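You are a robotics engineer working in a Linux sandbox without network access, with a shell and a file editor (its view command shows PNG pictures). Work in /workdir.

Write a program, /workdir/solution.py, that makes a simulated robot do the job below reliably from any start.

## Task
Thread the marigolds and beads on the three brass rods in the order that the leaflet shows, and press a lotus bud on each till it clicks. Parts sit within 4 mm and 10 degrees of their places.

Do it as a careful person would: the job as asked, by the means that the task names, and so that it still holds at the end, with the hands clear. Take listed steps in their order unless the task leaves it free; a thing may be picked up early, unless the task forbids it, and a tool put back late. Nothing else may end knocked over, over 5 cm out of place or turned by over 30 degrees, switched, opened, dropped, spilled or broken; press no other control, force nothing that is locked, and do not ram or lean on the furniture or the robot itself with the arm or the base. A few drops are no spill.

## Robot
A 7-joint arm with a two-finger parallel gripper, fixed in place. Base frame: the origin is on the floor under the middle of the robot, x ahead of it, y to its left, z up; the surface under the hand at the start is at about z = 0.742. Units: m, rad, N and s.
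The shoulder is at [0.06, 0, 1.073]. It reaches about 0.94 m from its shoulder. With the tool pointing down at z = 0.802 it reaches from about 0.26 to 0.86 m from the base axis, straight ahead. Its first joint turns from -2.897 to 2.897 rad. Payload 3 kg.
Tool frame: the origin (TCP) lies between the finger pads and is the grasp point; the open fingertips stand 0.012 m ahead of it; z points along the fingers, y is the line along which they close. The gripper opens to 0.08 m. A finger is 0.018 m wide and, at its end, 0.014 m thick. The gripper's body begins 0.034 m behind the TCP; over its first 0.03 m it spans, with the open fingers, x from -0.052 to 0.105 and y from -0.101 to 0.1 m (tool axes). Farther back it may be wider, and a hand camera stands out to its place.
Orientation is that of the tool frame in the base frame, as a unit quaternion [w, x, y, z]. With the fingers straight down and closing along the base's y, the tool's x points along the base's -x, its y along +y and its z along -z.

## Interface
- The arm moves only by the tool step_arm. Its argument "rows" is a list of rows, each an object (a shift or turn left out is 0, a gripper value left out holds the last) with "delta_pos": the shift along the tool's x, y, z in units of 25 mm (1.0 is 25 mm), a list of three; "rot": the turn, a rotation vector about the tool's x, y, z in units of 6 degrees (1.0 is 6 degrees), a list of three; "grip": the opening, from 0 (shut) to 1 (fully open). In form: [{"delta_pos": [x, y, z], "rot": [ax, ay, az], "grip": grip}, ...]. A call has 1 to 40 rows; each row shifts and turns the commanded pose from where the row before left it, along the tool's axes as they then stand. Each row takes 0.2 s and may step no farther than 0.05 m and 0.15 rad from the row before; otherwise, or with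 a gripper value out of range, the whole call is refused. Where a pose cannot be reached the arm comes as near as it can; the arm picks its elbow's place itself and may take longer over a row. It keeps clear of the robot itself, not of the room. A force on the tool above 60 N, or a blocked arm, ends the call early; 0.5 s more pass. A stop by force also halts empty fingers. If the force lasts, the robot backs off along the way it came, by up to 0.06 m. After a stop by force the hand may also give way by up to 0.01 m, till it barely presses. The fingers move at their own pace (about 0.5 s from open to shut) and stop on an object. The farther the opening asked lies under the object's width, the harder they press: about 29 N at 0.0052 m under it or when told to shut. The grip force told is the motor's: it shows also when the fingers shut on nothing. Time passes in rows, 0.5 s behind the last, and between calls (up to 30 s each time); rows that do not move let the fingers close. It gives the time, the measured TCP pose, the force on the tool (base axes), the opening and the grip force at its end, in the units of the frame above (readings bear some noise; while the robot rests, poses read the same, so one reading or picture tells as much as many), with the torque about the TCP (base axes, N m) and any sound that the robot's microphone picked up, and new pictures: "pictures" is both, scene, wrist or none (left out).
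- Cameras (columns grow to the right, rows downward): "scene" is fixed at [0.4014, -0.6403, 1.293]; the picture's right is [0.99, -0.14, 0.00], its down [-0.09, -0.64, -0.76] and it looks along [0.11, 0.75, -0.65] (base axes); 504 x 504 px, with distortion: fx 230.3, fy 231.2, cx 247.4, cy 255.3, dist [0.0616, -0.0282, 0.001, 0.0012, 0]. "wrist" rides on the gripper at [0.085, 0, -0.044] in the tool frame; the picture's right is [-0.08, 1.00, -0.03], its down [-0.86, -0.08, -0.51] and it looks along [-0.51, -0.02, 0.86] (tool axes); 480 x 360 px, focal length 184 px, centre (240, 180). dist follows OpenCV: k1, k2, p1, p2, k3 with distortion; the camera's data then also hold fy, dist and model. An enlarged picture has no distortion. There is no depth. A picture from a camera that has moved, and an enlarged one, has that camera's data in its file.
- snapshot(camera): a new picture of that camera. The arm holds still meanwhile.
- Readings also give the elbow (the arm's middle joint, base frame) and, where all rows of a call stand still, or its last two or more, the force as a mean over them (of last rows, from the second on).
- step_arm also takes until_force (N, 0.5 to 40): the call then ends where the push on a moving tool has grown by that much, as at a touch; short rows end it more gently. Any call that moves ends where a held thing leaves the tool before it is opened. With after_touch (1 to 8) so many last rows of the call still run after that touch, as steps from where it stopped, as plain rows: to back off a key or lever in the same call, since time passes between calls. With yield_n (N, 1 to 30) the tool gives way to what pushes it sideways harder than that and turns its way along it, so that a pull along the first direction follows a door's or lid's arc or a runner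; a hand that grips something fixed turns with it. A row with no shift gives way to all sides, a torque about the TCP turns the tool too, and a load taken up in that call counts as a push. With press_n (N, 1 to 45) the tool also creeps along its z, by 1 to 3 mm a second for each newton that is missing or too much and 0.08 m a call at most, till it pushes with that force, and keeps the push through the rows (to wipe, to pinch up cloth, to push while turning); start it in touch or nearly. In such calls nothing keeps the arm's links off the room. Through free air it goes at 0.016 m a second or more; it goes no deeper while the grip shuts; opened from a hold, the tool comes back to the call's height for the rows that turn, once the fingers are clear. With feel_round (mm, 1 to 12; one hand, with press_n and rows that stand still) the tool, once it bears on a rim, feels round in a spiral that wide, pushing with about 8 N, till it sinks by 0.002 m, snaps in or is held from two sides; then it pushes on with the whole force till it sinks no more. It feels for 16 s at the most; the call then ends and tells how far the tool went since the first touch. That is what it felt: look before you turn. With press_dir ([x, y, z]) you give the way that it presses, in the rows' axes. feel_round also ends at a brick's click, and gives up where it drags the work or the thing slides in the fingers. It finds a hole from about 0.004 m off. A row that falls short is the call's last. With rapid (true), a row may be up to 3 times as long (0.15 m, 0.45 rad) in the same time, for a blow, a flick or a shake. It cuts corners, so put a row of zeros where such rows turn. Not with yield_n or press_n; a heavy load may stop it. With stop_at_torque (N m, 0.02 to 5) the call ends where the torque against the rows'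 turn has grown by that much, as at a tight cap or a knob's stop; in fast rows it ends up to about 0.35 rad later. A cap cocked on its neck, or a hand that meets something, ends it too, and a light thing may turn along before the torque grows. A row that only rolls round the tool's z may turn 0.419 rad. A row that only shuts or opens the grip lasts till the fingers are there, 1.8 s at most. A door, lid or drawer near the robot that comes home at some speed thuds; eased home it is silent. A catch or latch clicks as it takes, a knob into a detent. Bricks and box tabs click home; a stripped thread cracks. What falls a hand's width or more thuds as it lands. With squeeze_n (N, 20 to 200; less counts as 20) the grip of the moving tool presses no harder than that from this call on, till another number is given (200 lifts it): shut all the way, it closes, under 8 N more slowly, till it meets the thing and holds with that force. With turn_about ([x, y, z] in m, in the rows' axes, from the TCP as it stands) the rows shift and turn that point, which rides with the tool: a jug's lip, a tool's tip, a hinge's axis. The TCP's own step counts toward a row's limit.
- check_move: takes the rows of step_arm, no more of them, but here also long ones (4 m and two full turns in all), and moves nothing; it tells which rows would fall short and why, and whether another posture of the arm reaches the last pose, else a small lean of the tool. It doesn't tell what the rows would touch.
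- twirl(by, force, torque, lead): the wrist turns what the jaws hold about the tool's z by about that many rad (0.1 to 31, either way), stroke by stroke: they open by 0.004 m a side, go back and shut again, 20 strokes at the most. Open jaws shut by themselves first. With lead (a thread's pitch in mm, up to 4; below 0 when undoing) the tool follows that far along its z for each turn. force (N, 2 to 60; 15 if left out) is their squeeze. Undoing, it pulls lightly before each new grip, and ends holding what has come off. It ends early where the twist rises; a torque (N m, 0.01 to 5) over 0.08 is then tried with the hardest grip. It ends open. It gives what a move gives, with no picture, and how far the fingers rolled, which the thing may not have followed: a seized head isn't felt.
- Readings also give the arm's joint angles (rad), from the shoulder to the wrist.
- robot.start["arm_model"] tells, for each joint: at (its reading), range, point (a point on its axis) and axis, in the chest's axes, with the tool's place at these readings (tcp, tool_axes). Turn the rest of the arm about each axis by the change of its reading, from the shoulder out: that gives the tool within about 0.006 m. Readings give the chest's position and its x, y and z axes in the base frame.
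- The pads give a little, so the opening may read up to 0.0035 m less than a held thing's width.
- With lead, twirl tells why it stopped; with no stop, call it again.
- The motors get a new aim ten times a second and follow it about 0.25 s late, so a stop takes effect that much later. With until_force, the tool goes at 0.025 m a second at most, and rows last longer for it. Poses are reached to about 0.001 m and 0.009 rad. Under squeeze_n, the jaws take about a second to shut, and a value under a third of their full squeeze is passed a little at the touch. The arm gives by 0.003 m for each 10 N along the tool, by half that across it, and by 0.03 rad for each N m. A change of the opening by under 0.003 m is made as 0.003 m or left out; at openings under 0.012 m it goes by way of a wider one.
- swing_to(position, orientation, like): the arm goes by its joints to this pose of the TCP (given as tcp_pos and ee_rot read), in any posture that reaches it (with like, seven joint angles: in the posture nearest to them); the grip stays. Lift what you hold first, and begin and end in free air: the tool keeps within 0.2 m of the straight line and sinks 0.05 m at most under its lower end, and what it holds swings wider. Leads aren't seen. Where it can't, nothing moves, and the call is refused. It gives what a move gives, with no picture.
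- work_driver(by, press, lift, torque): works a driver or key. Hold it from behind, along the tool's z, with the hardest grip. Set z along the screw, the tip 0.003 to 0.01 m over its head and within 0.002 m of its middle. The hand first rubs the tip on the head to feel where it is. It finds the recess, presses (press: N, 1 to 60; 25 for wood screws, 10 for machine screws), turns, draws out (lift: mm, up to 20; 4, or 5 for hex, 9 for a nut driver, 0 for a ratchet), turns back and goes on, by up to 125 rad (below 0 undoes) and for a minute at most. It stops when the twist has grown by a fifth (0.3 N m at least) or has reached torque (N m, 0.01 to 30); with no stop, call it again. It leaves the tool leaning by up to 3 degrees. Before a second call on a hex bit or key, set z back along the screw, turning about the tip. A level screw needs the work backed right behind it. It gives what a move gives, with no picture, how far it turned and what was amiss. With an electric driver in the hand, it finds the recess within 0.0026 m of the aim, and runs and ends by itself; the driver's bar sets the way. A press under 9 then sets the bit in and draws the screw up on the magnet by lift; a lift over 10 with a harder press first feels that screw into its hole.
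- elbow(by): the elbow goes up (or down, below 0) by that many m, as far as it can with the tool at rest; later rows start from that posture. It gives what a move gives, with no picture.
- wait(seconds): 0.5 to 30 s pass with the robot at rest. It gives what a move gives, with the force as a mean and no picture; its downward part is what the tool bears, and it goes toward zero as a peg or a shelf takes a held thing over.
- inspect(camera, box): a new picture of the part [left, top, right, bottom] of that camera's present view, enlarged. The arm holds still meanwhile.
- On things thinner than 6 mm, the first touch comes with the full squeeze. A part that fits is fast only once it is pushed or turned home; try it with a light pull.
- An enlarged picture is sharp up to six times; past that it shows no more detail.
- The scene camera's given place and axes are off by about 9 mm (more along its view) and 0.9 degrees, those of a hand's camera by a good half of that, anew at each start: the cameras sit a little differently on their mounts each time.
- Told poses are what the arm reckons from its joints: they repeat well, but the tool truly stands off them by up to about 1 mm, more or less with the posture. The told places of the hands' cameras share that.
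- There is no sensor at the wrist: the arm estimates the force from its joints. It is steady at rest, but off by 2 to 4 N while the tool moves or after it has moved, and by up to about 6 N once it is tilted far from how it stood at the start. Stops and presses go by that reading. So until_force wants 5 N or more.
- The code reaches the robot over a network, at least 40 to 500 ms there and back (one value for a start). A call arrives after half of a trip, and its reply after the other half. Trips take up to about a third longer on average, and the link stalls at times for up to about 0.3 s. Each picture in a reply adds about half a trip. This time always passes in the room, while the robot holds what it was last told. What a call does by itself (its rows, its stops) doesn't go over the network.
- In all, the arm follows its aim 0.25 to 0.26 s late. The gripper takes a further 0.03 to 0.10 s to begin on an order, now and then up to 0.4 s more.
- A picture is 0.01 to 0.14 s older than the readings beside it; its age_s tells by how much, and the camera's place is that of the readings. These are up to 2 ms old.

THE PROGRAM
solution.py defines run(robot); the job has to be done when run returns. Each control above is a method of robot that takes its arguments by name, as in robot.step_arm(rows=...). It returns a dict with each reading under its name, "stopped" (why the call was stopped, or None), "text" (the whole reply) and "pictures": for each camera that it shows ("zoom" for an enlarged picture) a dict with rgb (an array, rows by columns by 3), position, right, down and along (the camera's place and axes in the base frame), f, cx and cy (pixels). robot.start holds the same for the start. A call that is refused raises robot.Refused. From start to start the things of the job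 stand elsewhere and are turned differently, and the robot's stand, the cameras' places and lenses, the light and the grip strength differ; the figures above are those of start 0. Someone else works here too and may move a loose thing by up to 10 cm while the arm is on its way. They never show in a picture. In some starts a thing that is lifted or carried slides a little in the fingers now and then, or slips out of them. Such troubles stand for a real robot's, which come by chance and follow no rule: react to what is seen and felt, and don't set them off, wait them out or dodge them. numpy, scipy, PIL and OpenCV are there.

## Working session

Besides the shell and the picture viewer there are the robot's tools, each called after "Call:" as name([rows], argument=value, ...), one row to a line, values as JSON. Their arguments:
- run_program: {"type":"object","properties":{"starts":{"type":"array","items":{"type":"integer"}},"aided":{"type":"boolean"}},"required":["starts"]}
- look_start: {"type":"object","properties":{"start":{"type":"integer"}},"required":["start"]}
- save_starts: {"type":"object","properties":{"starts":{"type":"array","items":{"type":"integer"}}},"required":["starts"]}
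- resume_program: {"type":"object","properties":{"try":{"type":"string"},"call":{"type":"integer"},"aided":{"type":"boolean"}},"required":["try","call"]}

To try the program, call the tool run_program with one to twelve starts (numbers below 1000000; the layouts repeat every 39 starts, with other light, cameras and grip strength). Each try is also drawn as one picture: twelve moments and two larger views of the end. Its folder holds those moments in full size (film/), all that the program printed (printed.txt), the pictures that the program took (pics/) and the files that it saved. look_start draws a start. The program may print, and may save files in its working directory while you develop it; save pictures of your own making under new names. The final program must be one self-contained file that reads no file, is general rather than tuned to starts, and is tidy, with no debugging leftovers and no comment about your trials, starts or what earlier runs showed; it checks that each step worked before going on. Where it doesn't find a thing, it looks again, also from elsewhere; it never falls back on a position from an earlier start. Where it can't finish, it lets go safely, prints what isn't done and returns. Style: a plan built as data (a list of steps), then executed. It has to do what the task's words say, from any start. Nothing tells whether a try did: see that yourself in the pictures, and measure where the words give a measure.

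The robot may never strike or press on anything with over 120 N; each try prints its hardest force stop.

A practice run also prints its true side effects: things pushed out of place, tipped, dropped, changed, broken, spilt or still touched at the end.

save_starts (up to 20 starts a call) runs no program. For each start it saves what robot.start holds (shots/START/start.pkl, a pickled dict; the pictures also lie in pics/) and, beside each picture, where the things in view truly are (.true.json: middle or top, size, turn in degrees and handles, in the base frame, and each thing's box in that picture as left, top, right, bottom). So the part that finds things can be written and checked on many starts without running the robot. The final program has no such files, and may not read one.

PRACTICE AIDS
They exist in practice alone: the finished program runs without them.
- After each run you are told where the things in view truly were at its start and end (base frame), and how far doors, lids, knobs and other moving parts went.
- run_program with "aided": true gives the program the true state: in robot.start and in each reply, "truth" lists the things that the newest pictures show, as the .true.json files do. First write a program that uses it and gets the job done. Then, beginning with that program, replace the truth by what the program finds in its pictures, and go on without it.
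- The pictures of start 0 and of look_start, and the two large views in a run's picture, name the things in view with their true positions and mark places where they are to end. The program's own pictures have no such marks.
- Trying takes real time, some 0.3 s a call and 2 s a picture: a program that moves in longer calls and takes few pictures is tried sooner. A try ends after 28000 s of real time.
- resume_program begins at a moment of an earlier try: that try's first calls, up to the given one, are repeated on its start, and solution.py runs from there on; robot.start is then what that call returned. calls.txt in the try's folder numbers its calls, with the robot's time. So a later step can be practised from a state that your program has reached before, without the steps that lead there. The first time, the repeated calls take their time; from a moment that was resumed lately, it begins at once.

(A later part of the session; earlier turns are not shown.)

```bash
cd /workdir && dev/mk.sh final && python dev/lint.py; cat src/30_fit.py src/40_plinth.py src/50_leaflet.py; grep -n -i -E 'log\(|truth|start [0-9]|debug|trial|open\(|pickle|#DEV' solution.py; awk 'length>120' solution.py | wc -l
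```

```text
1689 solution.py
unused top {'run'}
unused def run
attr never read set()
# ---------------------------------------------------------------- fitting shapes to pictures

@dataclass
class Piece:
    """A convex piece of a thing. Its tint is a colour measure that steps down at its outline."""
    points: np.ndarray
    tint: callable
    noise: float = 0.0002  # how rough the outline is (m)
    samples: int = 48
    counts: callable = None  # tells which points of the outline can be relied on


def lathe(profile, sides=40):
    """Points of a turned shape, from (radius, height) pairs."""
    angles = np.linspace(0, 2 * np.pi, sides, endpoint=False)
    return np.array([[r * np.cos(a), r * np.sin(a), h] for r, h in profile for a in angles])


def block(low, high):
    return grid(*zip(low, high)).reshape(-1, 3)


def outline(view, piece, place):
    """Evenly spread points of a piece's outline: on the piece, in the picture, and their normals."""
    pixels = view.project(place(piece.points))
    ring = cv2.convexHull(pixels.astype(np.float32), returnPoints=False)[:, 0]
    ring = np.append(ring, ring[0])
    sides = np.diff(pixels[ring], axis=0)
    along = np.append(0, np.cumsum(length(sides)))
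    at = np.interp((np.arange(piece.samples) + 0.5) * along[-1] / piece.samples, along, np.arange(len(ring)))
    side, share = np.minimum(at.astype(int), len(sides) - 1), (at % 1)[:, None]
    points = piece.points[ring[side]] * (1 - share) + piece.points[ring[side + 1]] * share
    keep = view.shows(place(points), 4)
    if piece.counts:
        keep &= piece.counts(points)
    return points[keep], view.project(place(points[keep])), unit(sides[side[keep]])[:, ::-1] * [1, -1]


def find_edges(view, piece, place, reach):
    """Look for the piece's edge up to reach (m) either side of its outline."""
    points, pixels, normals = outline(view, piece, place)
    if len(points) < 3:
        return None
    density = view.pixels_per_metre(place(points))
    span = max(reach * np.median(density), 2.0)
    width = max(span / 8, 1.0)
    offsets = np.arange(-span - 3 * width, span + 3 * width, 0.5)
    lines = pixels[:, None] + offsets[:, None] * normals[:, None]
    across = (normals[:, ::-1] * [1, -1])[:, None]
    tint = piece.tint(np.mean([view.colour(lines + k * across) for k in (-1.5, 0, 1.5)], axis=0))
    steps = -5 * width * ndimage.gaussian_filter1d(tint, 2 * width, axis=1, order=1, mode="nearest")
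    steps = length(steps) if steps.ndim == 3 else steps
    best = (steps * np.where(abs(offsets) <= span, 1 - 0.5 * (offsets / span) ** 2, 0)).argmax(1)
    before, peak, after = (steps[np.arange(len(best)), np.clip(best + k, 0, len(offsets) - 1)] for k in (-1, 0, 1))
    shift = np.clip(0.5 * (after - before) / np.maximum(2 * peak - before - after, 1e-9), -1, 1)
    found = pixels + (offsets[best] + 0.5 * shift)[:, None] * normals
    clear = (peak > 0.06) & (peak >= before) & (peak >= after)
    return points, found, normals, clear / np.hypot(piece.noise * density, 0.5)


def fit_outlines(sightings, place, guess, spread, reaches):
    """Fit a pose to (view, piece) pairs. place(pose, points) sets the points out in the room.

    Gives the pose and the share of the outlines on which an edge was seen.
    """
    guess = np.array(guess, float)
    pose = guess

    def misses(pose):
        return np.concatenate([((view.project(place(pose, points)) - found) * normals).sum(1) * weights
                               for view, (points, found, normals, weights) in edges])

    def residuals(change):
        miss = misses(guess + change * spread)
        return np.append(np.sign(miss) * np.sqrt(np.log1p((miss / slack) ** 2)) * slack / 2, change)

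    for reach in reaches:
        edges = [(view, find_edges(view, piece, lambda p: place(pose, p), reach)) for view, piece in sightings]
        edges = [(view, edge) for view, edge in edges if edge is not None]
        if not edges:
            return guess, 0.0
        slack = max(1.0, reach / 0.001)
        pose = guess + least_squares(residuals, (pose - guess) / spread, method="lm", ftol=1e-4).x * spread
    weights = np.concatenate([edge[3] for _, edge in edges])
    return pose, np.mean((weights > 0) & (abs(misses(pose)) < 2.5))


def slide_outlines(view, pieces, place, span):
    """Slide the outlines over the picture by up to span (m). Gives the best shift (pixels) and its score."""
    density = float(view.pixels_per_metre(place(pieces[0].points.mean(0))))
    far, blur = int(min(span * density, 200)), max(1.0, 0.00015 * density)
    image = view.image(blur)
    score = 0
    for piece in pieces:
        tint = np.atleast_3d(piece.tint(image))
        down, right = (np.pad(g * 2.5 * blur, ((far, far), (far, far), (0, 0))) for g in np.gradient(tint, axis=(0, 1)))
        _, pixels, normals = outline(view, piece, place)
        for (u, v), normal in zip(pixels.astype(int), normals):
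            window = np.s_[v:v + 2 * far + 1, u:u + 2 * far + 1]
            step = -normal[0] * right[window] - normal[1] * down[window]
            step = length(step) if step.shape[2] > 1 else step[..., 0]
            score = score + np.tanh(step / 0.15) / len(pixels) / len(pieces)
    if np.ndim(score) == 0:
        return np.zeros(2), 0.0
    return np.array(np.unravel_index(score.argmax(), score.shape))[::-1] - far, score.max()


def find_mount(views):
    """How the hand's camera truly sits, from points that several of its pictures share."""
    sift = cv2.SIFT_create(900, contrastThreshold=0.01, enable_precise_upscale=True)
    marks = [sift.detectAndCompute(cv2.cvtColor(view.raw, cv2.COLOR_RGB2GRAY), None) for view in views]
    pairs = []
    for i, (spots_a, looks_a) in enumerate(marks):
        for j, (spots_b, looks_b) in enumerate(marks[:i]):
            both = np.array([(spots_a[m.queryIdx].pt, spots_b[m.trainIdx].pt)
                             for m, rival in cv2.BFMatcher().knnMatch(looks_a, looks_b, k=2)
                             if m.distance < 0.7 * rival.distance]).reshape(-1, 2, 2) + 0.5
            pairs.append((views[i], views[j], both[length(both[:, 0] - both[:, 1]) > 3]))

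    def misses(mount):
        for view in views:
            view.remount(mount)
        out = []
        for a, b, both in pairs:
            ray_a, ray_b, base = a.rays(both[:, 0]), b.rays(both[:, 1]), b.place - a.place
            lever = np.hypot(length(np.cross(base, ray_a)), length(np.cross(base, ray_b))) + 1e-9
            out.append(np.cross(ray_a, ray_b) @ base / lever * a.f[0])
        return np.concatenate(out)

    mount = np.zeros(6)
    for limit in (8, 2, 0.8):
        keep = abs(misses(mount)) < limit
        mount = least_squares(lambda m: np.append(misses(m)[keep], 10 * m), mount,
                              loss="cauchy", f_scale=limit / 4, x_scale=0.01).x
    return mount


# ---------------------------------------------------------------- the plinth and its rods

SLAB = Piece(block(PLINTH * [-0.5, -0.5, 0], PLINTH * [0.5, 0.5, 1]), capped(redness, 0.03, 0.3), 0.0008, 80)


def locate_plinth(views, near, span):
    """Best place (x, y, yaw) for the plinth's red top around a point, and how well it matches."""
    cell = 0.004
    offsets = np.arange(-span - 0.16, span + 0.16, cell)
    points = grid(near[0] + offsets, near[1] + offsets, [near[2] + 0.015])[:, :, 0]
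    shown = [view.shows(points) for view in views]
    red = sum(np.clip(redness(view.colour_of(points)) / 0.15 - 0.6, 0, 1) * seen for view, seen in zip(views, shown))
    red = (red / np.maximum(sum(shown), 1)).astype(np.float32)
    around = grid(*[np.arange(-40, 41) * cell] * 2)
    allowed = (length(points[..., :2] - near[:2]) < span) & (radius(points) > 0.25) & (radius(points) < 0.8)
    best = (-1, None)
    for yaw in np.radians(np.arange(0, 180, 3)):
        beyond = (abs(around @ turn_z(yaw)[:2, :2]) - PLINTH[:2] / 2).max(-1)
        top, rim = beyond < 0, (beyond > 0.004) & (beyond < 0.024)
        match = cv2.filter2D(red, -1, (top / top.sum() - rim / rim.sum()).astype(np.float32)) * allowed
        spot = points[np.unravel_index(match.argmax(), match.shape)]
        if match.max() > best[0]:
            best = (match.max(), np.array([spot[0], spot[1], wrap(2 * yaw, 2 * azimuth(spot)) / 2]))
    return best[1], best[0]


def on_plinth(pose, points):
    """Points of the plinth in the room. Its pose is x, y, the table's height, yaw and scale."""
    return pose[:3] + pose[4] * points @ turn_z(pose[3]).T


def sight_tip(view, near, scale, bare, span):
    """Pixel of a rod's tip that is expected near a point, and how sure that is (0 to 1)."""
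    cone = [(ROD_RADIUS, -bare), (ROD_RADIUS, -ROD_TAPER), (ROD_END, 0)]
    pieces = [Piece(lathe(cone), contrast, counts=lambda p: (p[:, 2] > 1e-4 - bare) & (p[:, 2] < -ROD_TAPER)),
              Piece(lathe(cone[1:]), contrast, counts=lambda p: (p[:, 2] > 1e-4 - ROD_TAPER) & (p[:, 2] < -1e-4)),
              Piece(lathe(cone[2:]), brightness, samples=24, counts=lambda p: p @ (view.place - near) > 0)]
    shift, score = slide_outlines(view, pieces, lambda p: near + scale * p, span)
    tip = view.at_height(view.project(near) + shift, near[2])
    shift, _ = fit_outlines([(view, piece) for piece in pieces], lambda d, p: tip + view.axes[:, :2] @ d + scale * p,
                            np.zeros(2), 0.002, (0.0005,))
    return view.project(tip + view.axes[:, :2] @ shift), score


def fit_rods(sightings, pose, mount):
    """Refine the plinth's pose and the camera's mount from (view, rod, pixel) sightings of the tips."""
    def misses(x):
        out = []
        for view, rod, pixel in sightings:
            view.remount(x[5:])
            tip = on_plinth(x[:5], ROD_TIPS[rod])
            out.append((view.project(tip) - pixel) / view.pixels_per_metre(tip) / 0.00025)
        return np.append(out, (x[5:] - mount) / np.repeat([0.0008, 0.002], 3))

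    fit = least_squares(misses, np.append(pose, mount), loss="soft_l1", f_scale=2)
    fit = least_squares(misses, fit.x, loss="cauchy", f_scale=3)
    return fit.x[:5], fit.x[5:], 0.00025 * length(fit.fun[:-6].reshape(-1, 2))


# ---------------------------------------------------------------- the leaflet

SHEET = Piece(block([-0.21, 0, 0], [0.21, 0.297, 0]), contrast, noise=0.001, samples=80)
PANEL = Piece(block([0.009, 0.016, 0], [0.193, 0.075, 0]), redness, noise=0.001)  # the maroon plan view
LEAN = 1.11  # of the sheet, up from the table (rad)
FINISHED_PICTURE = np.array([-0.10, 0.05])  # where on the sheet the finished spires are drawn
INKS = {"orange": (0.53, 0.29), "yellow": (0.18, 0.67), "white": (0.02, 0.07), "bead": (0.21, 0.42)}  # r - g, g - b


def on_sheet(pose, points):
    """Points (across, up) of the sheet in the room. Its pose is its foot's middle, yaw, lean and scale."""
    across, up = np.array([0, -1.0, 0]), np.array([np.cos(pose[4]), 0, np.sin(pose[4])])
    return pose[:3] + pose[5] * points[..., :2] @ np.array([across, up]) @ turn_z(pose[3]).T


def find_leaflet(views, plinth):
    """The leaflet's pose, found by its maroon panel."""
    middle, half = PANEL.points.mean(0)[:2], np.ptp(PANEL.points, axis=0)[:2] / 2
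    probes = grid(np.linspace(-1.12, 1.12, 12), np.linspace(-1.35, 1.35, 6)).reshape(-1, 2)
    inside = abs(probes).max(1) < 1
    weights = np.where(inside, 1 / inside.sum(), -1 / (~inside).sum())
    inked = []
    for view in views:
        r, g, b = chroma(view.image(0.7))
        slab = cover(view, on_plinth(plinth, SLAB.points * [1.2, 1.06, 1]))
        maroon = (r - g > 0.25) & (r - g > 3 * abs(g - b)) & ~slab
        inked.append(np.pad(maroon | ((r - b > 0.3) & ndimage.binary_dilation(maroon, iterations=8)), 1))

    def best_of(centres, yaws):
        best = (-np.inf, None, None)
        for yaw in yaws:
            points = centres.reshape(-1, 1, 3) + on_sheet(np.array([0, 0, 0, yaw, LEAN, 1]), probes * half)
            match = 0
            for view, ink in zip(views, inked):
                columns, rows = np.moveaxis(np.clip(view.project(points) + 1, 0, view.size + 1).astype(int), -1, 0)
                match += ink[rows, columns] @ weights / len(views)
            if match.max() > best[0]:
                best = (match.max(), centres.reshape(-1, 3)[match.argmax()], yaw)
        return best[1:]

    centre = plinth[:3] + UP * middle[1] * np.sin(LEAN)
    coarse, fine = np.arange(-0.54, 0.55, 0.012), np.arange(-0.021, 0.022, 0.003)
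    centre, yaw = best_of(centre + grid(coarse, coarse, [0]), plinth[3] + np.arange(-1.05, 1.1, 0.15))
    centre, yaw = best_of(centre + grid(fine, fine, [0]), yaw + np.arange(-0.15, 0.16, 0.025))
    pose = np.append(centre, [yaw, LEAN, 1])
    pose[:3] -= on_sheet(pose, middle) - centre
    pose, _ = fit_outlines([(view, piece) for view in views for piece in (PANEL, SHEET)], on_sheet, pose,
                           np.array([0.01, 0.01, 0.002, 0.05, 0.01, 0.005]), (0.008, 0.004))
    return pose


def read_order(view, leaflet):
    """The kinds of parts on each rod of the leaflet's finished picture, from the bottom up; None if unclear."""
    cell = 0.0004
    page = FINISHED_PICTURE + grid(np.arange(-0.07, 0.07, cell), np.arange(-0.04, 0.046, cell))
    rgb = view.colour_of(on_sheet(leaflet, page))
    paper = np.median(rgb, axis=(0, 1))
    rgb = cv2.GaussianBlur(rgb / paper, (0, 0), 1.5)
    buds = blobs((pinkness(rgb) > 0.3) & (rgb[..., 0] > 0.6), 40)
    if len(buds) < 3:
        return None
    buds = sorted((page[0, 0] + cell * middle for middle in buds[:3]), key=lambda bud: bud[0])
    drawn = (buds[2][0] - buds[0][0]) / (ROD_PLACES[0] - ROD_PLACES[2])

    def best_below(bud, depth, room):
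        """The least mismatch for the stack under a depth, with its kinds."""
        if room < 0.003:
            return (0.0 if room > -0.003 else np.inf), []
        options = []
        for shape in ("marigold", "bead"):
            spots = grid([-0.017, -0.004, 0.004, 0.017], -depth - HEIGHT[shape] * np.array([0.3, 0.5, 0.7]))
            covered = abs(spots[..., :1]) < WIDTH[shape] / 2
            ink = contrast(view.colour_of(on_sheet(leaflet, bud + drawn * spots)) / paper)[..., :2]
            miss, kind = min((length(ink - covered * INKS[k]).mean(), k) for k in INKS if SHAPE[k] == shape)
            rest, kinds = best_below(bud, depth + HEIGHT[shape], room - HEIGHT[shape])
            options.append((rest + miss * HEIGHT[shape], kinds + [kind]))
        return min(options)

    rooms = ROD_HEIGHTS - PLINTH[2] - SOCKET_DEPTH
    stacks = [best_below(bud, 0.030, room) for bud, room in zip(buds, rooms)]
    if any(miss > 0.2 * room for (miss, _), room in zip(stacks, rooms)):
        return None
    return [kinds for _, kinds in stacks]


213:    return np.log(rgb[..., :2].mean(-1) + 0.05)
0
```

Call:
run_program(starts=[151,152,153,154,155,156,157,158,159,160,161,162])

```text
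start 151: the program ran to its end; ended at 606 s after 443 calls; force stops 0; side effects: none; picture: runs/031_start151/film.png
truly, at the start (base frame, m): spire plinth middle [0.529, -0.071, 0.825], turned -115.0 degrees; silk marigold middle [0.6, 0.193, 0.761], turned -144.0 degrees; gilt bead middle [0.488, -0.412, 0.751], turned -144.0 degrees; silk marigold middle [0.446, 0.325, 0.752], turned 138.0 degrees; gilt bead middle [0.621, -0.358, 0.743], turned 174.0 degrees; silk marigold middle [0.547, 0.105, 0.761], turned 86.0 degrees; gilt bead middle [0.474, -0.374, 0.751], turned -105.0 degrees; silk marigold middle [0.512, 0.234, 0.761], turned 14.0 degrees; gilt bead middle [0.52, -0.289, 0.751], turned 58.0 degrees; silk marigold middle [0.654, 0.383, 0.761], turned -178.0 degrees; silk marigold middle [0.482, 0.153, 0.761], turned -78.0 degrees; gilt bead middle [0.632, -0.2, 0.743], turned 33.0 degrees; silk marigold middle [0.655, -0.039, 0.752], turned -82.0 degrees; lotus bud middle [0.561, -0.314, 0.767], turned 24.0 degrees; lotus bud middle [0.525, -0.367, 0.767], turned -60.0 degrees; lotus bud middle [0.634, -0.139, 0.749], turned -79.0 degrees
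truly, at the end (base frame, m): spire plinth middle [0.53, -0.071, 0.825], turned -115.0 degrees; silk marigold middle [0.496, -0.147, 0.773], turned 135.0 degrees; silk marigold middle [0.53, -0.071, 0.788], turned 104.0 degrees; silk marigold middle [0.565, 0.005, 0.822], turned 174.0 degrees; silk marigold middle [0.529, -0.071, 0.837], turned -7.0 degrees; silk marigold middle [0.565, 0.005, 0.773], turned -174.0 degrees; silk marigold middle [0.53, -0.071, 0.886], turned -123.0 degrees; silk marigold middle [0.495, -0.146, 0.822], turned -160.0 degrees; lotus bud middle [0.565, 0.005, 0.864], turned 18.0 degrees; lotus bud middle [0.495, -0.146, 0.864], turned -29.0 degrees; lotus bud middle [0.53, -0.071, 0.928], turned -51.0 degrees; marigold spire leaflet middle [0.845, -0.1, 0.868], turned -83.0 degrees; bead board middle [0.52, -0.345, 0.739], turned -113.0 degrees
All three rods are threaded and capped.

start 152: the program ran to its end; ended at 643 s after 501 calls; force stops 0; side effects: none; picture: runs/031_start152/film.png
truly, at the start (base frame, m): spire plinth middle [0.407, -0.399, 0.831], turned -147.0 degrees; silk marigold middle [0.545, -0.311, 0.76], turned 128.0 degrees; gilt bead middle [0.24, -0.39, 0.743], turned 154.0 degrees; silk marigold middle [0.704, 0.088, 0.753], turned -94.0 degrees; gilt bead middle [0.423, -0.515, 0.743], turned -80.0 degrees; silk marigold middle [0.533, -0.224, 0.76], turned -164.0 degrees; gilt bead middle [0.166, -0.591, 0.751], turned 61.0 degrees; silk marigold middle [0.569, -0.165, 0.76], turned -172.0 degrees; gilt bead middle [0.191, -0.513, 0.751], turned -147.0 degrees; silk marigold middle [0.596, 0.013, 0.753], turned -25.0 degrees; silk marigold middle [0.636, -0.238, 0.76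], turned -134.0 degrees; gilt bead middle [0.389, -0.582, 0.743], turned -101.0 degrees; silk marigold middle [0.646, -0.356, 0.753], turned -23.0 degrees; lotus bud middle [0.235, -0.562, 0.768], turned -37.0 degrees; lotus bud middle [0.223, -0.625, 0.768], turned 14.0 degrees; lotus bud middle [0.06, -0.662, 0.749], turned -161.0 degrees
truly, at the end (base frame, m): spire plinth middle [0.407, -0.399, 0.831], turned -147.0 degrees; silk marigold middle [0.407, -0.399, 0.896], turned 11.0 degrees; silk marigold middle [0.408, -0.398, 0.791], turned -55.0 degrees; silk marigold middle [0.332, -0.446, 0.828], turned -58.0 degrees; silk marigold middle [0.407, -0.398, 0.844], turned 176.0 degrees; silk marigold middle [0.482, -0.35, 0.775], turned -175.0 degrees; silk marigold middle [0.333, -0.447, 0.775], turned 148.0 degrees; gilt bead middle [0.482, -0.35, 0.801], turned -8.0 degrees; silk marigold middle [0.482, -0.35, 0.828], turned -84.0 degrees; lotus bud middle [0.407, -0.399, 0.941], turned -7.0 degrees; lotus bud middle [0.332, -0.447, 0.872], turned 8.0 degrees; lotus bud middle [0.483, -0.351, 0.872], turned 30.0 degrees; marigold spire leaflet middle [0.629, -0.601, 0.867], turned -138.0 degrees; bead board middle [0.204, -0.576, 0.739], turned -125.0 degrees
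All three rods are threaded and capped.

start 153: the program ran to its end; ended at 663 s after 486 calls; force stops 0; side effects: none; picture: runs/031_start153/film.png
truly, at the start (base frame, m): spire plinth middle [0.565, 0.011, 0.843], turned -95.0 degrees; silk marigold middle [0.598, 0.301, 0.775], turned 94.0 degrees; gilt bead middle [0.524, -0.439, 0.757], turned 103.0 degrees; silk marigold middle [0.392, 0.494, 0.767], turned -117.0 degrees; gilt bead middle [0.517, -0.147, 0.757], turned -1.0 degrees; silk marigold middle [0.496, 0.206, 0.775], turned 44.0 degrees; gilt bead middle [0.547, -0.301, 0.765], turned -156.0 degrees; silk marigold middle [0.525, 0.265, 0.775], turned -137.0 degrees; gilt bead middle [0.55, -0.252, 0.765], turned -158.0 degrees; silk marigold middle [0.328, 0.354, 0.767], turned -52.0 degrees; silk marigold middle [0.571, 0.185, 0.775], turned 17.0 degrees; gilt bead middle [0.737, -0.079, 0.757], turned -34.0 degrees; silk marigold middle [0.674, 0.044, 0.767], turned 78.0 degrees; lotus bud middle [0.626, -0.231, 0.782], turned 80.0 degrees; lotus bud middle [0.617, -0.298, 0.782], turned -2.0 degrees; lotus bud middle [0.386, -0.187, 0.763], turned 9.0 degrees
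truly, at the end (base frame, m): spire plinth middle [0.564, 0.012, 0.843], turned -95.0 degrees; silk marigold middle [0.571, 0.099, 0.788], turned 96.0 degrees; silk marigold middle [0.563, 0.011, 0.804], turned -85.0 degrees; silk marigold middle [0.557, -0.073, 0.839], turned 173.0 degrees; silk marigold middle [0.563, 0.011, 0.855], turned -163.0 degrees; gilt bead middle [0.563, 0.012, 0.88], turned -140.0 degrees; silk marigold middle [0.556, -0.073, 0.788], turned -135.0 degrees; silk marigold middle [0.563, 0.011, 0.906], turned -110.0 degrees; silk marigold middle [0.571, 0.098, 0.839], turned -41.0 degrees; lotus bud middle [0.571, 0.098, 0.882], turned 24.0 degrees; lotus bud middle [0.556, -0.074, 0.882], turned 58.0 degrees; lotus bud middle [0.564, 0.012, 0.949], turned -12.0 degrees; marigold spire leaflet middle [0.871, 0.016, 0.882], turned -88.0 degrees; bead board middle [0.584, -0.267, 0.753], turned -106.0 degrees
All three rods are threaded and capped.

start 154: the program ran to its end; ended at 726 s after 450 calls; force stops 0; side effects: none; picture: runs/031_start154/film.png
truly, at the start (base frame, m): spire plinth middle [0.445, 0.368, 0.841], turned -52.0 degrees; silk marigold middle [0.117, 0.657, 0.774], turned -118.0 degrees; gilt bead middle [0.425, 0.18, 0.756], turned -162.0 degrees; silk marigold middle [0.292, 0.81, 0.766], turned 37.0 degrees; gilt bead middle [0.779, 0.195, 0.756], turned -45.0 degrees; silk marigold middle [0.273, 0.561, 0.774], turned -35.0 degrees; gilt bead middle [0.638, 0.161, 0.764], turned 38.0 degrees; silk marigold middle [0.292, 0.658, 0.774], turned -14.0 degrees; gilt bead middle [0.599, 0.193, 0.764], turned 44.0 degrees; silk marigold middle [0.269, 0.412, 0.766], turned -1.0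 degrees; silk marigold middle [0.398, 0.62, 0.774], turned -60.0 degrees; gilt bead middle [0.628, 0.035, 0.756], turned -107.0 degrees; silk marigold middle [0.334, 0.535, 0.774], turned -157.0 degrees; lotus bud middle [0.654, 0.243, 0.781], turned 120.0 degrees; lotus bud middle [0.671, 0.184, 0.781], turned -17.0 degrees; lotus bud middle [0.833, 0.09, 0.763], turned 135.0 degrees
truly, at the end (base frame, m): spire plinth middle [0.444, 0.369, 0.841], turned -52.0 degrees; silk marigold middle [0.393, 0.436, 0.787], turned -82.0 degrees; silk marigold middle [0.497, 0.303, 0.838], turned 150.0 degrees; silk marigold middle [0.392, 0.436, 0.838], turned -20.0 degrees; silk marigold middle [0.444, 0.369, 0.853], turned -57.0 degrees; silk marigold middle [0.443, 0.369, 0.903], turned -2.0 degrees; silk marigold middle [0.497, 0.303, 0.787], turned -130.0 degrees; silk marigold middle [0.445, 0.37, 0.803], turned -165.0 degrees; lotus bud middle [0.392, 0.437, 0.88], turned 109.0 degrees; lotus bud middle [0.497, 0.302, 0.88], turned -27.0 degrees; lotus bud middle [0.444, 0.369, 0.946], turned -27.0 degrees; marigold spire leaflet middle [0.719, 0.571, 0.881], turned -62.0 degrees; bead board middle [0.653, 0.183, 0.752], turned -50.0 degrees
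All three rods are threaded and capped.

start 155: the program ran to its end; ended at 583 s after 472 calls; force stops 0; side effects: none; picture: runs/031_start155/film.png
truly, at the start (base frame, m): spire plinth middle [0.474, 0.396, 0.836], turned -24.0 degrees; silk marigold middle [0.291, 0.604, 0.771], turned -60.0 degrees; gilt bead middle [0.473, 0.184, 0.754], turned -16.0 degrees; silk marigold middle [0.432, 0.782, 0.764], turned 56.0 degrees; gilt bead middle [0.796, 0.312, 0.754], turned -37.0 degrees; silk marigold middle [0.307, 0.501, 0.771], turned -114.0 degrees; gilt bead middle [0.651, 0.127, 0.763], turned 18.0 degrees; silk marigold middle [0.35, 0.631, 0.771], turned -88.0 degrees; gilt bead middle [0.611, 0.171, 0.763], turned 159.0 degrees; silk marigold middle [0.14, 0.571, 0.764], turned 98.0 degrees; silk marigold middle [0.369, 0.56, 0.771], turned 134.0 degrees; gilt bead middle [0.682, 0.353, 0.754], turned -8.0 degrees; silk marigold middle [0.259, 0.809, 0.771], turned 51.0 degrees; lotus bud middle [0.675, 0.212, 0.778], turned 18.0 degrees; lotus bud middle [0.674, 0.168, 0.778], turned -92.0 degrees; lotus bud middle [0.609, 0.062, 0.76], turned 120.0 degrees
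truly, at the end (base frame, m): spire plinth middle [0.475, 0.398, 0.836], turned -24.0 degrees; silk marigold middle [0.549, 0.365, 0.784], turned 144.0 degrees; silk marigold middle [0.55, 0.366, 0.832], turned 172.0 degrees; silk marigold middle [0.475, 0.398, 0.847], turned -61.0 degrees; silk marigold middle [0.4, 0.432, 0.784], turned -178.0 degrees; silk marigold middle [0.476, 0.397, 0.895], turned 130.0 degrees; silk marigold middle [0.401, 0.432, 0.832], turned -95.0 degrees; lotus bud middle [0.401, 0.431, 0.873], turned 38.0 degrees; lotus bud middle [0.55, 0.365, 0.873], turned -170.0 degrees; lotus bud middle [0.475, 0.398, 0.936], turned 114.0 degrees; marigold spire leaflet middle [0.716, 0.586, 0.88], turned -50.0 degrees; bead board middle [0.655, 0.18, 0.751], turned -62.0 degrees
All three rods are threaded and capped.

start 156: the program ran to its end; ended at 638 s after 480 calls; force stops 0; side effects: none; picture: runs/031_start156/film.png
truly, at the start (base frame, m): spire plinth middle [0.552, -0.134, 0.845], turned -110.0 degrees; silk marigold middle [0.557, 0.258, 0.77], turned -10.0 degrees; gilt bead middle [0.615, -0.237, 0.751], turned -135.0 degrees; silk marigold middle [0.685, 0.371, 0.762], turned 23.0 degrees; gilt bead middle [0.702, -0.438, 0.751], turned -59.0 degrees; silk marigold middle [0.635, 0.136, 0.77], turned -136.0 degrees; gilt bead middle [0.509, -0.446, 0.759], turned 91.0 degrees; silk marigold middle [0.553, 0.151, 0.77], turned -40.0 degrees; gilt bead middle [0.489, -0.365, 0.759], turned -27.0 degrees; silk marigold middle [0.335, 0.003, 0.762], turned -8.0 degrees; silk marigold middle [0.608, 0.062, 0.77], turned -166.0 degrees; gilt bead middle [0.472, -0.33, 0.759], turned -164.0 degrees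; silk marigold middle [0.537, 0.085, 0.77], turned -109.0 degrees; lotus bud middle [0.56, -0.381, 0.778], turned -83.0 degrees; lotus bud middle [0.545, -0.46, 0.778], turned -46.0 degrees; lotus bud middle [0.625, -0.432, 0.758], turned 47.0 degrees
truly, at the end (base frame, m): spire plinth middle [0.552, -0.135, 0.845], turned -110.0 degrees; silk marigold middle [0.585, -0.047, 0.785], turned -46.0 degrees; silk marigold middle [0.552, -0.135, 0.802], turned 46.0 degrees; silk marigold middle [0.584, -0.048, 0.841], turned -88.0 degrees; silk marigold middle [0.552, -0.134, 0.858], turned -50.0 degrees; silk marigold middle [0.552, -0.135, 0.913], turned -5.0 degrees; silk marigold middle [0.521, -0.224, 0.785], turned -49.0 degrees; silk marigold middle [0.52, -0.224, 0.841], turned -129.0 degrees; lotus bud middle [0.519, -0.224, 0.888], turned -11.0 degrees; lotus bud middle [0.585, -0.047, 0.888], turned -173.0 degrees; lotus bud middle [0.552, -0.135, 0.961], turned 35.0 degrees; marigold spire leaflet middle [0.827, -0.198, 0.875], turned -94.0 degrees; bead board middle [0.521, -0.416, 0.747], turned -85.0 degrees
All three rods are threaded and capped.

start 157: the program ran to its end; ended at 621 s after 487 calls; force stops 0; side effects: none; picture: runs/031_start157/film.png
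truly, at the start (base frame, m): spire plinth middle [0.646, 0.295, 0.83], turned -42.0 degrees; silk marigold middle [0.503, 0.566, 0.761], turned -133.0 degrees; gilt bead middle [0.797, 0.224, 0.743], turned -126.0 degrees; silk marigold middle [0.567, 0.646, 0.753], turned -5.0 degrees; gilt bead middle [0.848, 0.085, 0.743], turned 20.0 degrees; silk marigold middle [0.537, 0.433, 0.761], turned 123.0 degrees; gilt bead middle [0.76, -0.018, 0.751], turned 19.0 degrees; silk marigold middle [0.464, 0.474, 0.761], turned 107.0 degrees; gilt bead middle [0.743, 0.045, 0.751], turned -3.0 degrees; silk marigold middle [0.331, 0.507, 0.753], turned 160.0 degrees; silk marigold middle [0.567, 0.525, 0.761], turned 80.0 degrees; gilt bead middle [0.766, 0.285, 0.743], turned 25.0 degrees; silk marigold middle [0.629, 0.577, 0.753], turned -2.0 degrees; lotus bud middle [0.78, 0.082, 0.768], turned 175.0 degrees; lotus bud middle [0.812, 0.008, 0.768], turned -136.0 degrees; lotus bud middle [0.588, 0.101, 0.75], turned -88.0 degrees
truly, at the end (base frame, m): spire plinth middle [0.646, 0.294, 0.83], turned -42.0 degrees; silk marigold middle [0.711, 0.236, 0.775], turned 73.0 degrees; silk marigold middle [0.582, 0.352, 0.827], turned -35.0 degrees; silk marigold middle [0.647, 0.294, 0.791], turned 121.0 degrees; silk marigold middle [0.646, 0.294, 0.842], turned 98.0 degrees; silk marigold middle [0.581, 0.351, 0.775], turned -123.0 degrees; silk marigold middle [0.646, 0.293, 0.894], turned 78.0 degrees; silk marigold middle [0.712, 0.236, 0.827], turned 143.0 degrees; lotus bud middle [0.581, 0.352, 0.87], turned -151.0 degrees; lotus bud middle [0.711, 0.236, 0.87], turned -36.0 degrees; lotus bud middle [0.646, 0.294, 0.938], turned -80.0 degrees; marigold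 spire leaflet middle [0.892, 0.391, 0.868], turned -61.0 degrees
All three rods are threaded and capped.

start 158: the program ran to its end; ended at 661 s after 443 calls; force stops 0; side effects: none; picture: runs/031_start158/film.png
truly, at the start (base frame, m): spire plinth middle [0.448, 0.418, 0.843], turned -34.0 degrees; silk marigold middle [0.279, 0.523, 0.774], turned -69.0 degrees; gilt bead middle [0.563, 0.17, 0.756], turned 115.0 degrees; silk marigold middle [0.031, 0.49, 0.766], turned 16.0 degrees; gilt bead middle [0.877, 0.336, 0.756], turned 88.0 degrees; silk marigold middle [0.334, 0.564, 0.774], turned 121.0 degrees; gilt bead middle [0.709, 0.209, 0.765], turned -106.0 degrees; silk marigold middle [0.132, 0.678, 0.774], turned 51.0 degrees; gilt bead middle [0.666, 0.253, 0.765], turned 39.0 degrees; silk marigold middle [0.256, 0.636, 0.774], turned 136.0 degrees; silk marigold middle [0.204, 0.565, 0.774], turned 139.0 degrees; gilt bead middle [0.672, 0.137, 0.756], turned 150.0 degrees; silk marigold middle [0.263, 0.733, 0.766], turned -100.0 degrees; lotus bud middle [0.678, 0.295, 0.781], turned -150.0 degrees; lotus bud middle [0.717, 0.27, 0.781], turned 88.0 degrees; lotus bud middle [0.632, 0.452, 0.763], turned 141.0 degrees
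truly, at the end (base frame, m): spire plinth middle [0.448, 0.418, 0.843], turned -33.0 degrees; silk marigold middle [0.448, 0.418, 0.907], turned -69.0 degrees; silk marigold middle [0.449, 0.418, 0.804], turned -39.0 degrees; silk marigold middle [0.521, 0.37, 0.84], turned -139.0 degrees; silk marigold middle [0.448, 0.418, 0.856], turned 51.0 degrees; silk marigold middle [0.375, 0.466, 0.788], turned 173.0 degrees; silk marigold middle [0.521, 0.37, 0.788], turned -72.0 degrees; silk marigold middle [0.375, 0.466, 0.84], turned -142.0 degrees; lotus bud middle [0.521, 0.37, 0.884], turned -149.0 degrees; lotus bud middle [0.375, 0.466, 0.884], turned -133.0 degrees; lotus bud middle [0.448, 0.418, 0.952], turned -64.0 degrees; marigold spire leaflet middle [0.655, 0.657, 0.881], turned -25.0 degrees; bead board middle [0.688, 0.271, 0.753], turned -31.0 degrees
All three rods are threaded and capped.

start 159: the program ran to its end; ended at 515 s after 457 calls; force stops 0; side effects: none; picture: runs/031_start159/film.png
truly, at the start (base frame, m): spire plinth middle [0.521, -0.019, 0.849], turned -95.0 degrees; silk marigold middle [0.56, 0.241, 0.776], turned 71.0 degrees; gilt bead middle [0.681, -0.14, 0.757], turned -125.0 degrees; silk marigold middle [0.65, 0.029, 0.767], turned -31.0 degrees; gilt bead middle [0.426, -0.143, 0.757], turned 173.0 degrees; silk marigold middle [0.545, 0.165, 0.776], turned -13.0 degrees; gilt bead middle [0.486, -0.324, 0.764], turned 140.0 degrees; silk marigold middle [0.458, 0.183, 0.776], turned -45.0 degrees; gilt bead middle [0.503, -0.236, 0.764], turned -16.0 degrees; silk marigold middle [0.492, 0.367, 0.776], turned -131.0 degrees; silk marigold middle [0.469, 0.299, 0.776], turned 103.0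 degrees; gilt bead middle [0.591, -0.216, 0.764], turned 133.0 degrees; silk marigold middle [0.673, 0.164, 0.767], turned -135.0 degrees; lotus bud middle [0.541, -0.278, 0.782], turned 153.0 degrees; lotus bud middle [0.574, -0.315, 0.782], turned 142.0 degrees; lotus bud middle [0.36, -0.134, 0.763], turned -50.0 degrees
truly, at the end (base frame, m): spire plinth middle [0.52, -0.02, 0.849], turned -94.0 degrees; silk marigold middle [0.52, -0.019, 0.916], turned 69.0 degrees; silk marigold middle [0.519, -0.019, 0.807], turned -8.0 degrees; silk marigold middle [0.513, -0.112, 0.845], turned -13.0 degrees; silk marigold middle [0.52, -0.02, 0.861], turned -91.0 degrees; silk marigold middle [0.527, 0.072, 0.79], turned -156.0 degrees; silk marigold middle [0.513, -0.112, 0.79], turned 100.0 degrees; silk marigold middle [0.527, 0.073, 0.845], turned 166.0 degrees; lotus bud middle [0.513, -0.112, 0.891], turned -150.0 degrees; lotus bud middle [0.527, 0.073, 0.891], turned -125.0 degrees; lotus bud middle [0.52, -0.02, 0.963], turned -52.0 degrees; marigold spire leaflet middle [0.84, 0.008, 0.881], turned -90.0 degrees; bead board middle [0.532, -0.295, 0.752], turned -107.0 degrees
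All three rods are threaded and capped.

start 160: the program ran to its end; ended at 782 s after 492 calls; force stops 0; side effects: none; picture: runs/031_start160/film.png
truly, at the start (base frame, m): spire plinth middle [0.581, 0.296, 0.834], turned -52.0 degrees; silk marigold middle [0.464, 0.587, 0.76], turned -166.0 degrees; gilt bead middle [0.87, -0.097, 0.74], turned 87.0 degrees; silk marigold middle [0.257, 0.723, 0.751], turned 81.0 degrees; gilt bead middle [0.654, 0.033, 0.74], turned -66.0 degrees; silk marigold middle [0.375, 0.523, 0.76], turned -82.0 degrees; gilt bead middle [0.796, 0.096, 0.748], turned 23.0 degrees; silk marigold middle [0.427, 0.456, 0.76], turned 60.0 degrees; gilt bead middle [0.75, 0.121, 0.748], turned -100.0 degrees; silk marigold middle [0.375, 0.724, 0.76], turned -29.0 degrees; silk marigold middle [0.51, 0.479, 0.76], turned 16.0 degrees; gilt bead middle [0.889, 0.159, 0.74], turned 131.0 degrees; silk marigold middle [0.442, 0.65, 0.76], turned -106.0 degrees; lotus bud middle [0.814, 0.165, 0.766], turned -172.0 degrees; lotus bud middle [0.843, 0.089, 0.766], turned 110.0 degrees; lotus bud middle [0.821, 0.007, 0.755], turned -35.0 degrees
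truly, at the end (base frame, m): spire plinth middle [0.576, 0.295, 0.834], turned -51.0 degrees; silk marigold middle [0.635, 0.22, 0.775], turned -152.0 degrees; silk marigold middle [0.517, 0.368, 0.83], turned -109.0 degrees; silk marigold middle [0.576, 0.295, 0.903], turned -24.0 degrees; silk marigold middle [0.516, 0.368, 0.775], turned -154.0 degrees; silk marigold middle [0.635, 0.221, 0.83], turned 3.0 degrees; lotus bud middle [0.635, 0.222, 0.877], turned 165.0 degrees; lotus bud middle [0.576, 0.295, 0.95], turned 61.0 degrees; marigold spire leaflet middle [0.849, 0.508, 0.864], turned -36.0 degrees
All three rods are threaded and capped.

start 161: the program ran to its end; ended at 501 s after 438 calls; force stops 0; side effects: none; picture: runs/031_start161/film.png
truly, at the start (base frame, m): spire plinth middle [0.533, -0.024, 0.835], turned -90.0 degrees; silk marigold middle [0.472, 0.153, 0.772], turned 168.0 degrees; gilt bead middle [0.603, -0.461, 0.754], turned 104.0 degrees; silk marigold middle [0.79, 0.272, 0.764], turned -64.0 degrees; gilt bead middle [0.571, -0.208, 0.762], turned -63.0 degrees; silk marigold middle [0.554, 0.24, 0.772], turned -44.0 degrees; gilt bead middle [0.573, -0.323, 0.762], turned 86.0 degrees; silk marigold middle [0.577, 0.181, 0.772], turned 45.0 degrees; gilt bead middle [0.548, -0.246, 0.762], turned 43.0 degrees; silk marigold middle [0.37, 0.47, 0.764], turned -98.0 degrees; silk marigold middle [0.471, 0.228, 0.772], turned 165.0 degrees; gilt bead middle [0.677, -0.255, 0.754], turned 31.0 degrees; silk marigold middle [0.662, 0.061, 0.764], turned -109.0 degrees; lotus bud middle [0.586, -0.28, 0.778], turned 133.0 degrees; lotus bud middle [0.609, -0.327, 0.778], turned 130.0 degrees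; lotus bud middle [0.671, -0.188, 0.76], turned 101.0 degrees
truly, at the end (base frame, m): spire plinth middle [0.534, -0.027, 0.835], turned -89.0 degrees; silk marigold middle [0.535, -0.107, 0.784], turned -172.0 degrees; silk marigold middle [0.535, -0.108, 0.832], turned 125.0 degrees; silk marigold middle [0.533, 0.055, 0.832], turned -52.0 degrees; silk marigold middle [0.534, -0.027, 0.847], turned 75.0 degrees; silk marigold middle [0.532, 0.054, 0.784], turned -110.0 degrees; silk marigold middle [0.535, -0.026, 0.895], turned 127.0 degrees; silk marigold middle [0.534, -0.027, 0.799], turned -71.0 degrees; lotus bud middle [0.535, -0.108, 0.873], turned -161.0 degrees; lotus bud middle [0.533, 0.055, 0.873], turned -119.0 degrees; lotus bud middle [0.534, -0.027, 0.936], turned 39.0 degrees; marigold spire leaflet middle [0.846, -0.032, 0.88], turned -78.0 degrees; bead board middle [0.577, -0.296, 0.751], turned -73.0 degrees
All three rods are threaded and capped.

start 162: the program ran to its end; ended at 692 s after 467 calls; force stops 0; side effects: none; picture: runs/031_start162/film.png
truly, at the start (base frame, m): spire plinth middle [0.515, -0.246, 0.85], turned -106.0 degrees; silk marigold middle [0.537, 0.05, 0.774], turned 175.0 degrees; gilt bead middle [0.548, -0.638, 0.756], turned -115.0 degrees; silk marigold middle [0.656, 0.204, 0.774], turned 25.0 degrees; gilt bead middle [0.614, -0.479, 0.756], turned -100.0 degrees; silk marigold middle [0.628, 0.046, 0.774], turned 178.0 degrees; gilt bead middle [0.448, -0.528, 0.764], turned 90.0 degrees; silk marigold middle [0.511, -0.041, 0.774], turned -157.0 degrees; gilt bead middle [0.422, -0.48, 0.764], turned -61.0 degrees; silk marigold middle [0.407, -0.008, 0.767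], turned -28.0 degrees; silk marigold middle [0.575, -0.063, 0.774], turned -33.0 degrees; gilt bead middle [0.399, -0.324, 0.756], turned 152.0 degrees; silk marigold middle [0.459, 0.239, 0.767], turned 75.0 degrees; lotus bud middle [0.491, -0.473, 0.783], turned -52.0 degrees; lotus bud middle [0.473, -0.56, 0.783], turned -168.0 degrees; lotus bud middle [0.502, -0.72, 0.763], turned -173.0 degrees
truly, at the end (base frame, m): spire plinth middle [0.515, -0.244, 0.85], turned -106.0 degrees; silk marigold middle [0.489, -0.335, 0.79], turned -16.0 degrees; silk marigold middle [0.514, -0.245, 0.807], turned 39.0 degrees; silk marigold middle [0.49, -0.336, 0.847], turned 85.0 degrees; silk marigold middle [0.516, -0.244, 0.864], turned 175.0 degrees; silk marigold middle [0.541, -0.152, 0.79], turned 14.0 degrees; silk marigold middle [0.514, -0.243, 0.92], turned -27.0 degrees; silk marigold middle [0.541, -0.152, 0.847], turned -42.0 degrees; lotus bud middle [0.489, -0.336, 0.894], turned 35.0 degrees; lotus bud middle [0.54, -0.152, 0.894], turned -178.0 degrees; lotus bud middle [0.515, -0.244, 0.968], turned -161.0 degrees; marigold spire leaflet middle [0.827, -0.291, 0.88], turned -105.0 degrees; bead board middle [0.46, -0.515, 0.751], turned -97.0 degrees
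All three rods are threaded and capped.
```

```bash
cd /workdir && ls runs/031_start151 runs/031_start151/film; ls runs/031_start151/pics | tail -4; tail -12 runs/031_start151/calls.txt | cut -c1-260; for d in runs/031_*; do echo $d $(grep -c -i -E 'click|snap[^s]' $d/calls.txt) $(grep -c -i -E 'left the tool|thud' $d/calls.txt) $(grep -c 'squeeze_n' $d/calls.txt); done
```

```text
runs/031_start151:
calls.txt
film
film.png
pics
printed.txt
solution.py

runs/031_start151/film:
00_0s.png
01_18s.png
02_59s.png
03_82s.png
04_106s.png
05_149s.png
06_189s.png
07_262s.png
08_328s.png
09_407s.png
10_560s.png
11_606s.png
481_zoom.json
481_zoom.png
490_zoom.json
490_zoom.png
432 591.6 s step_arm
433 591.9 s inspect
434 593.2 s step_arm
435 594.2 s step_arm
436 595.5 s step_arm
437 597.4 s step_arm
438 599.4 s step_arm
439 601.7 s step_arm
440 602.8 s step_arm
441 604.4 s step_arm
442 604.7 s inspect
443 606.2 s step_arm
runs/031_start151 0 0 0
runs/031_start152 0 0 0
runs/031_start153 0 0 0
runs/031_start154 0 0 0
runs/031_start155 0 0 0
runs/031_start156 0 0 0
runs/031_start157 0 0 0
runs/031_start158 0 0 0
runs/031_start159 0 0 0
runs/031_start160 0 0 0
runs/031_start161 0 0 0
runs/031_start162 0 0 0
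```

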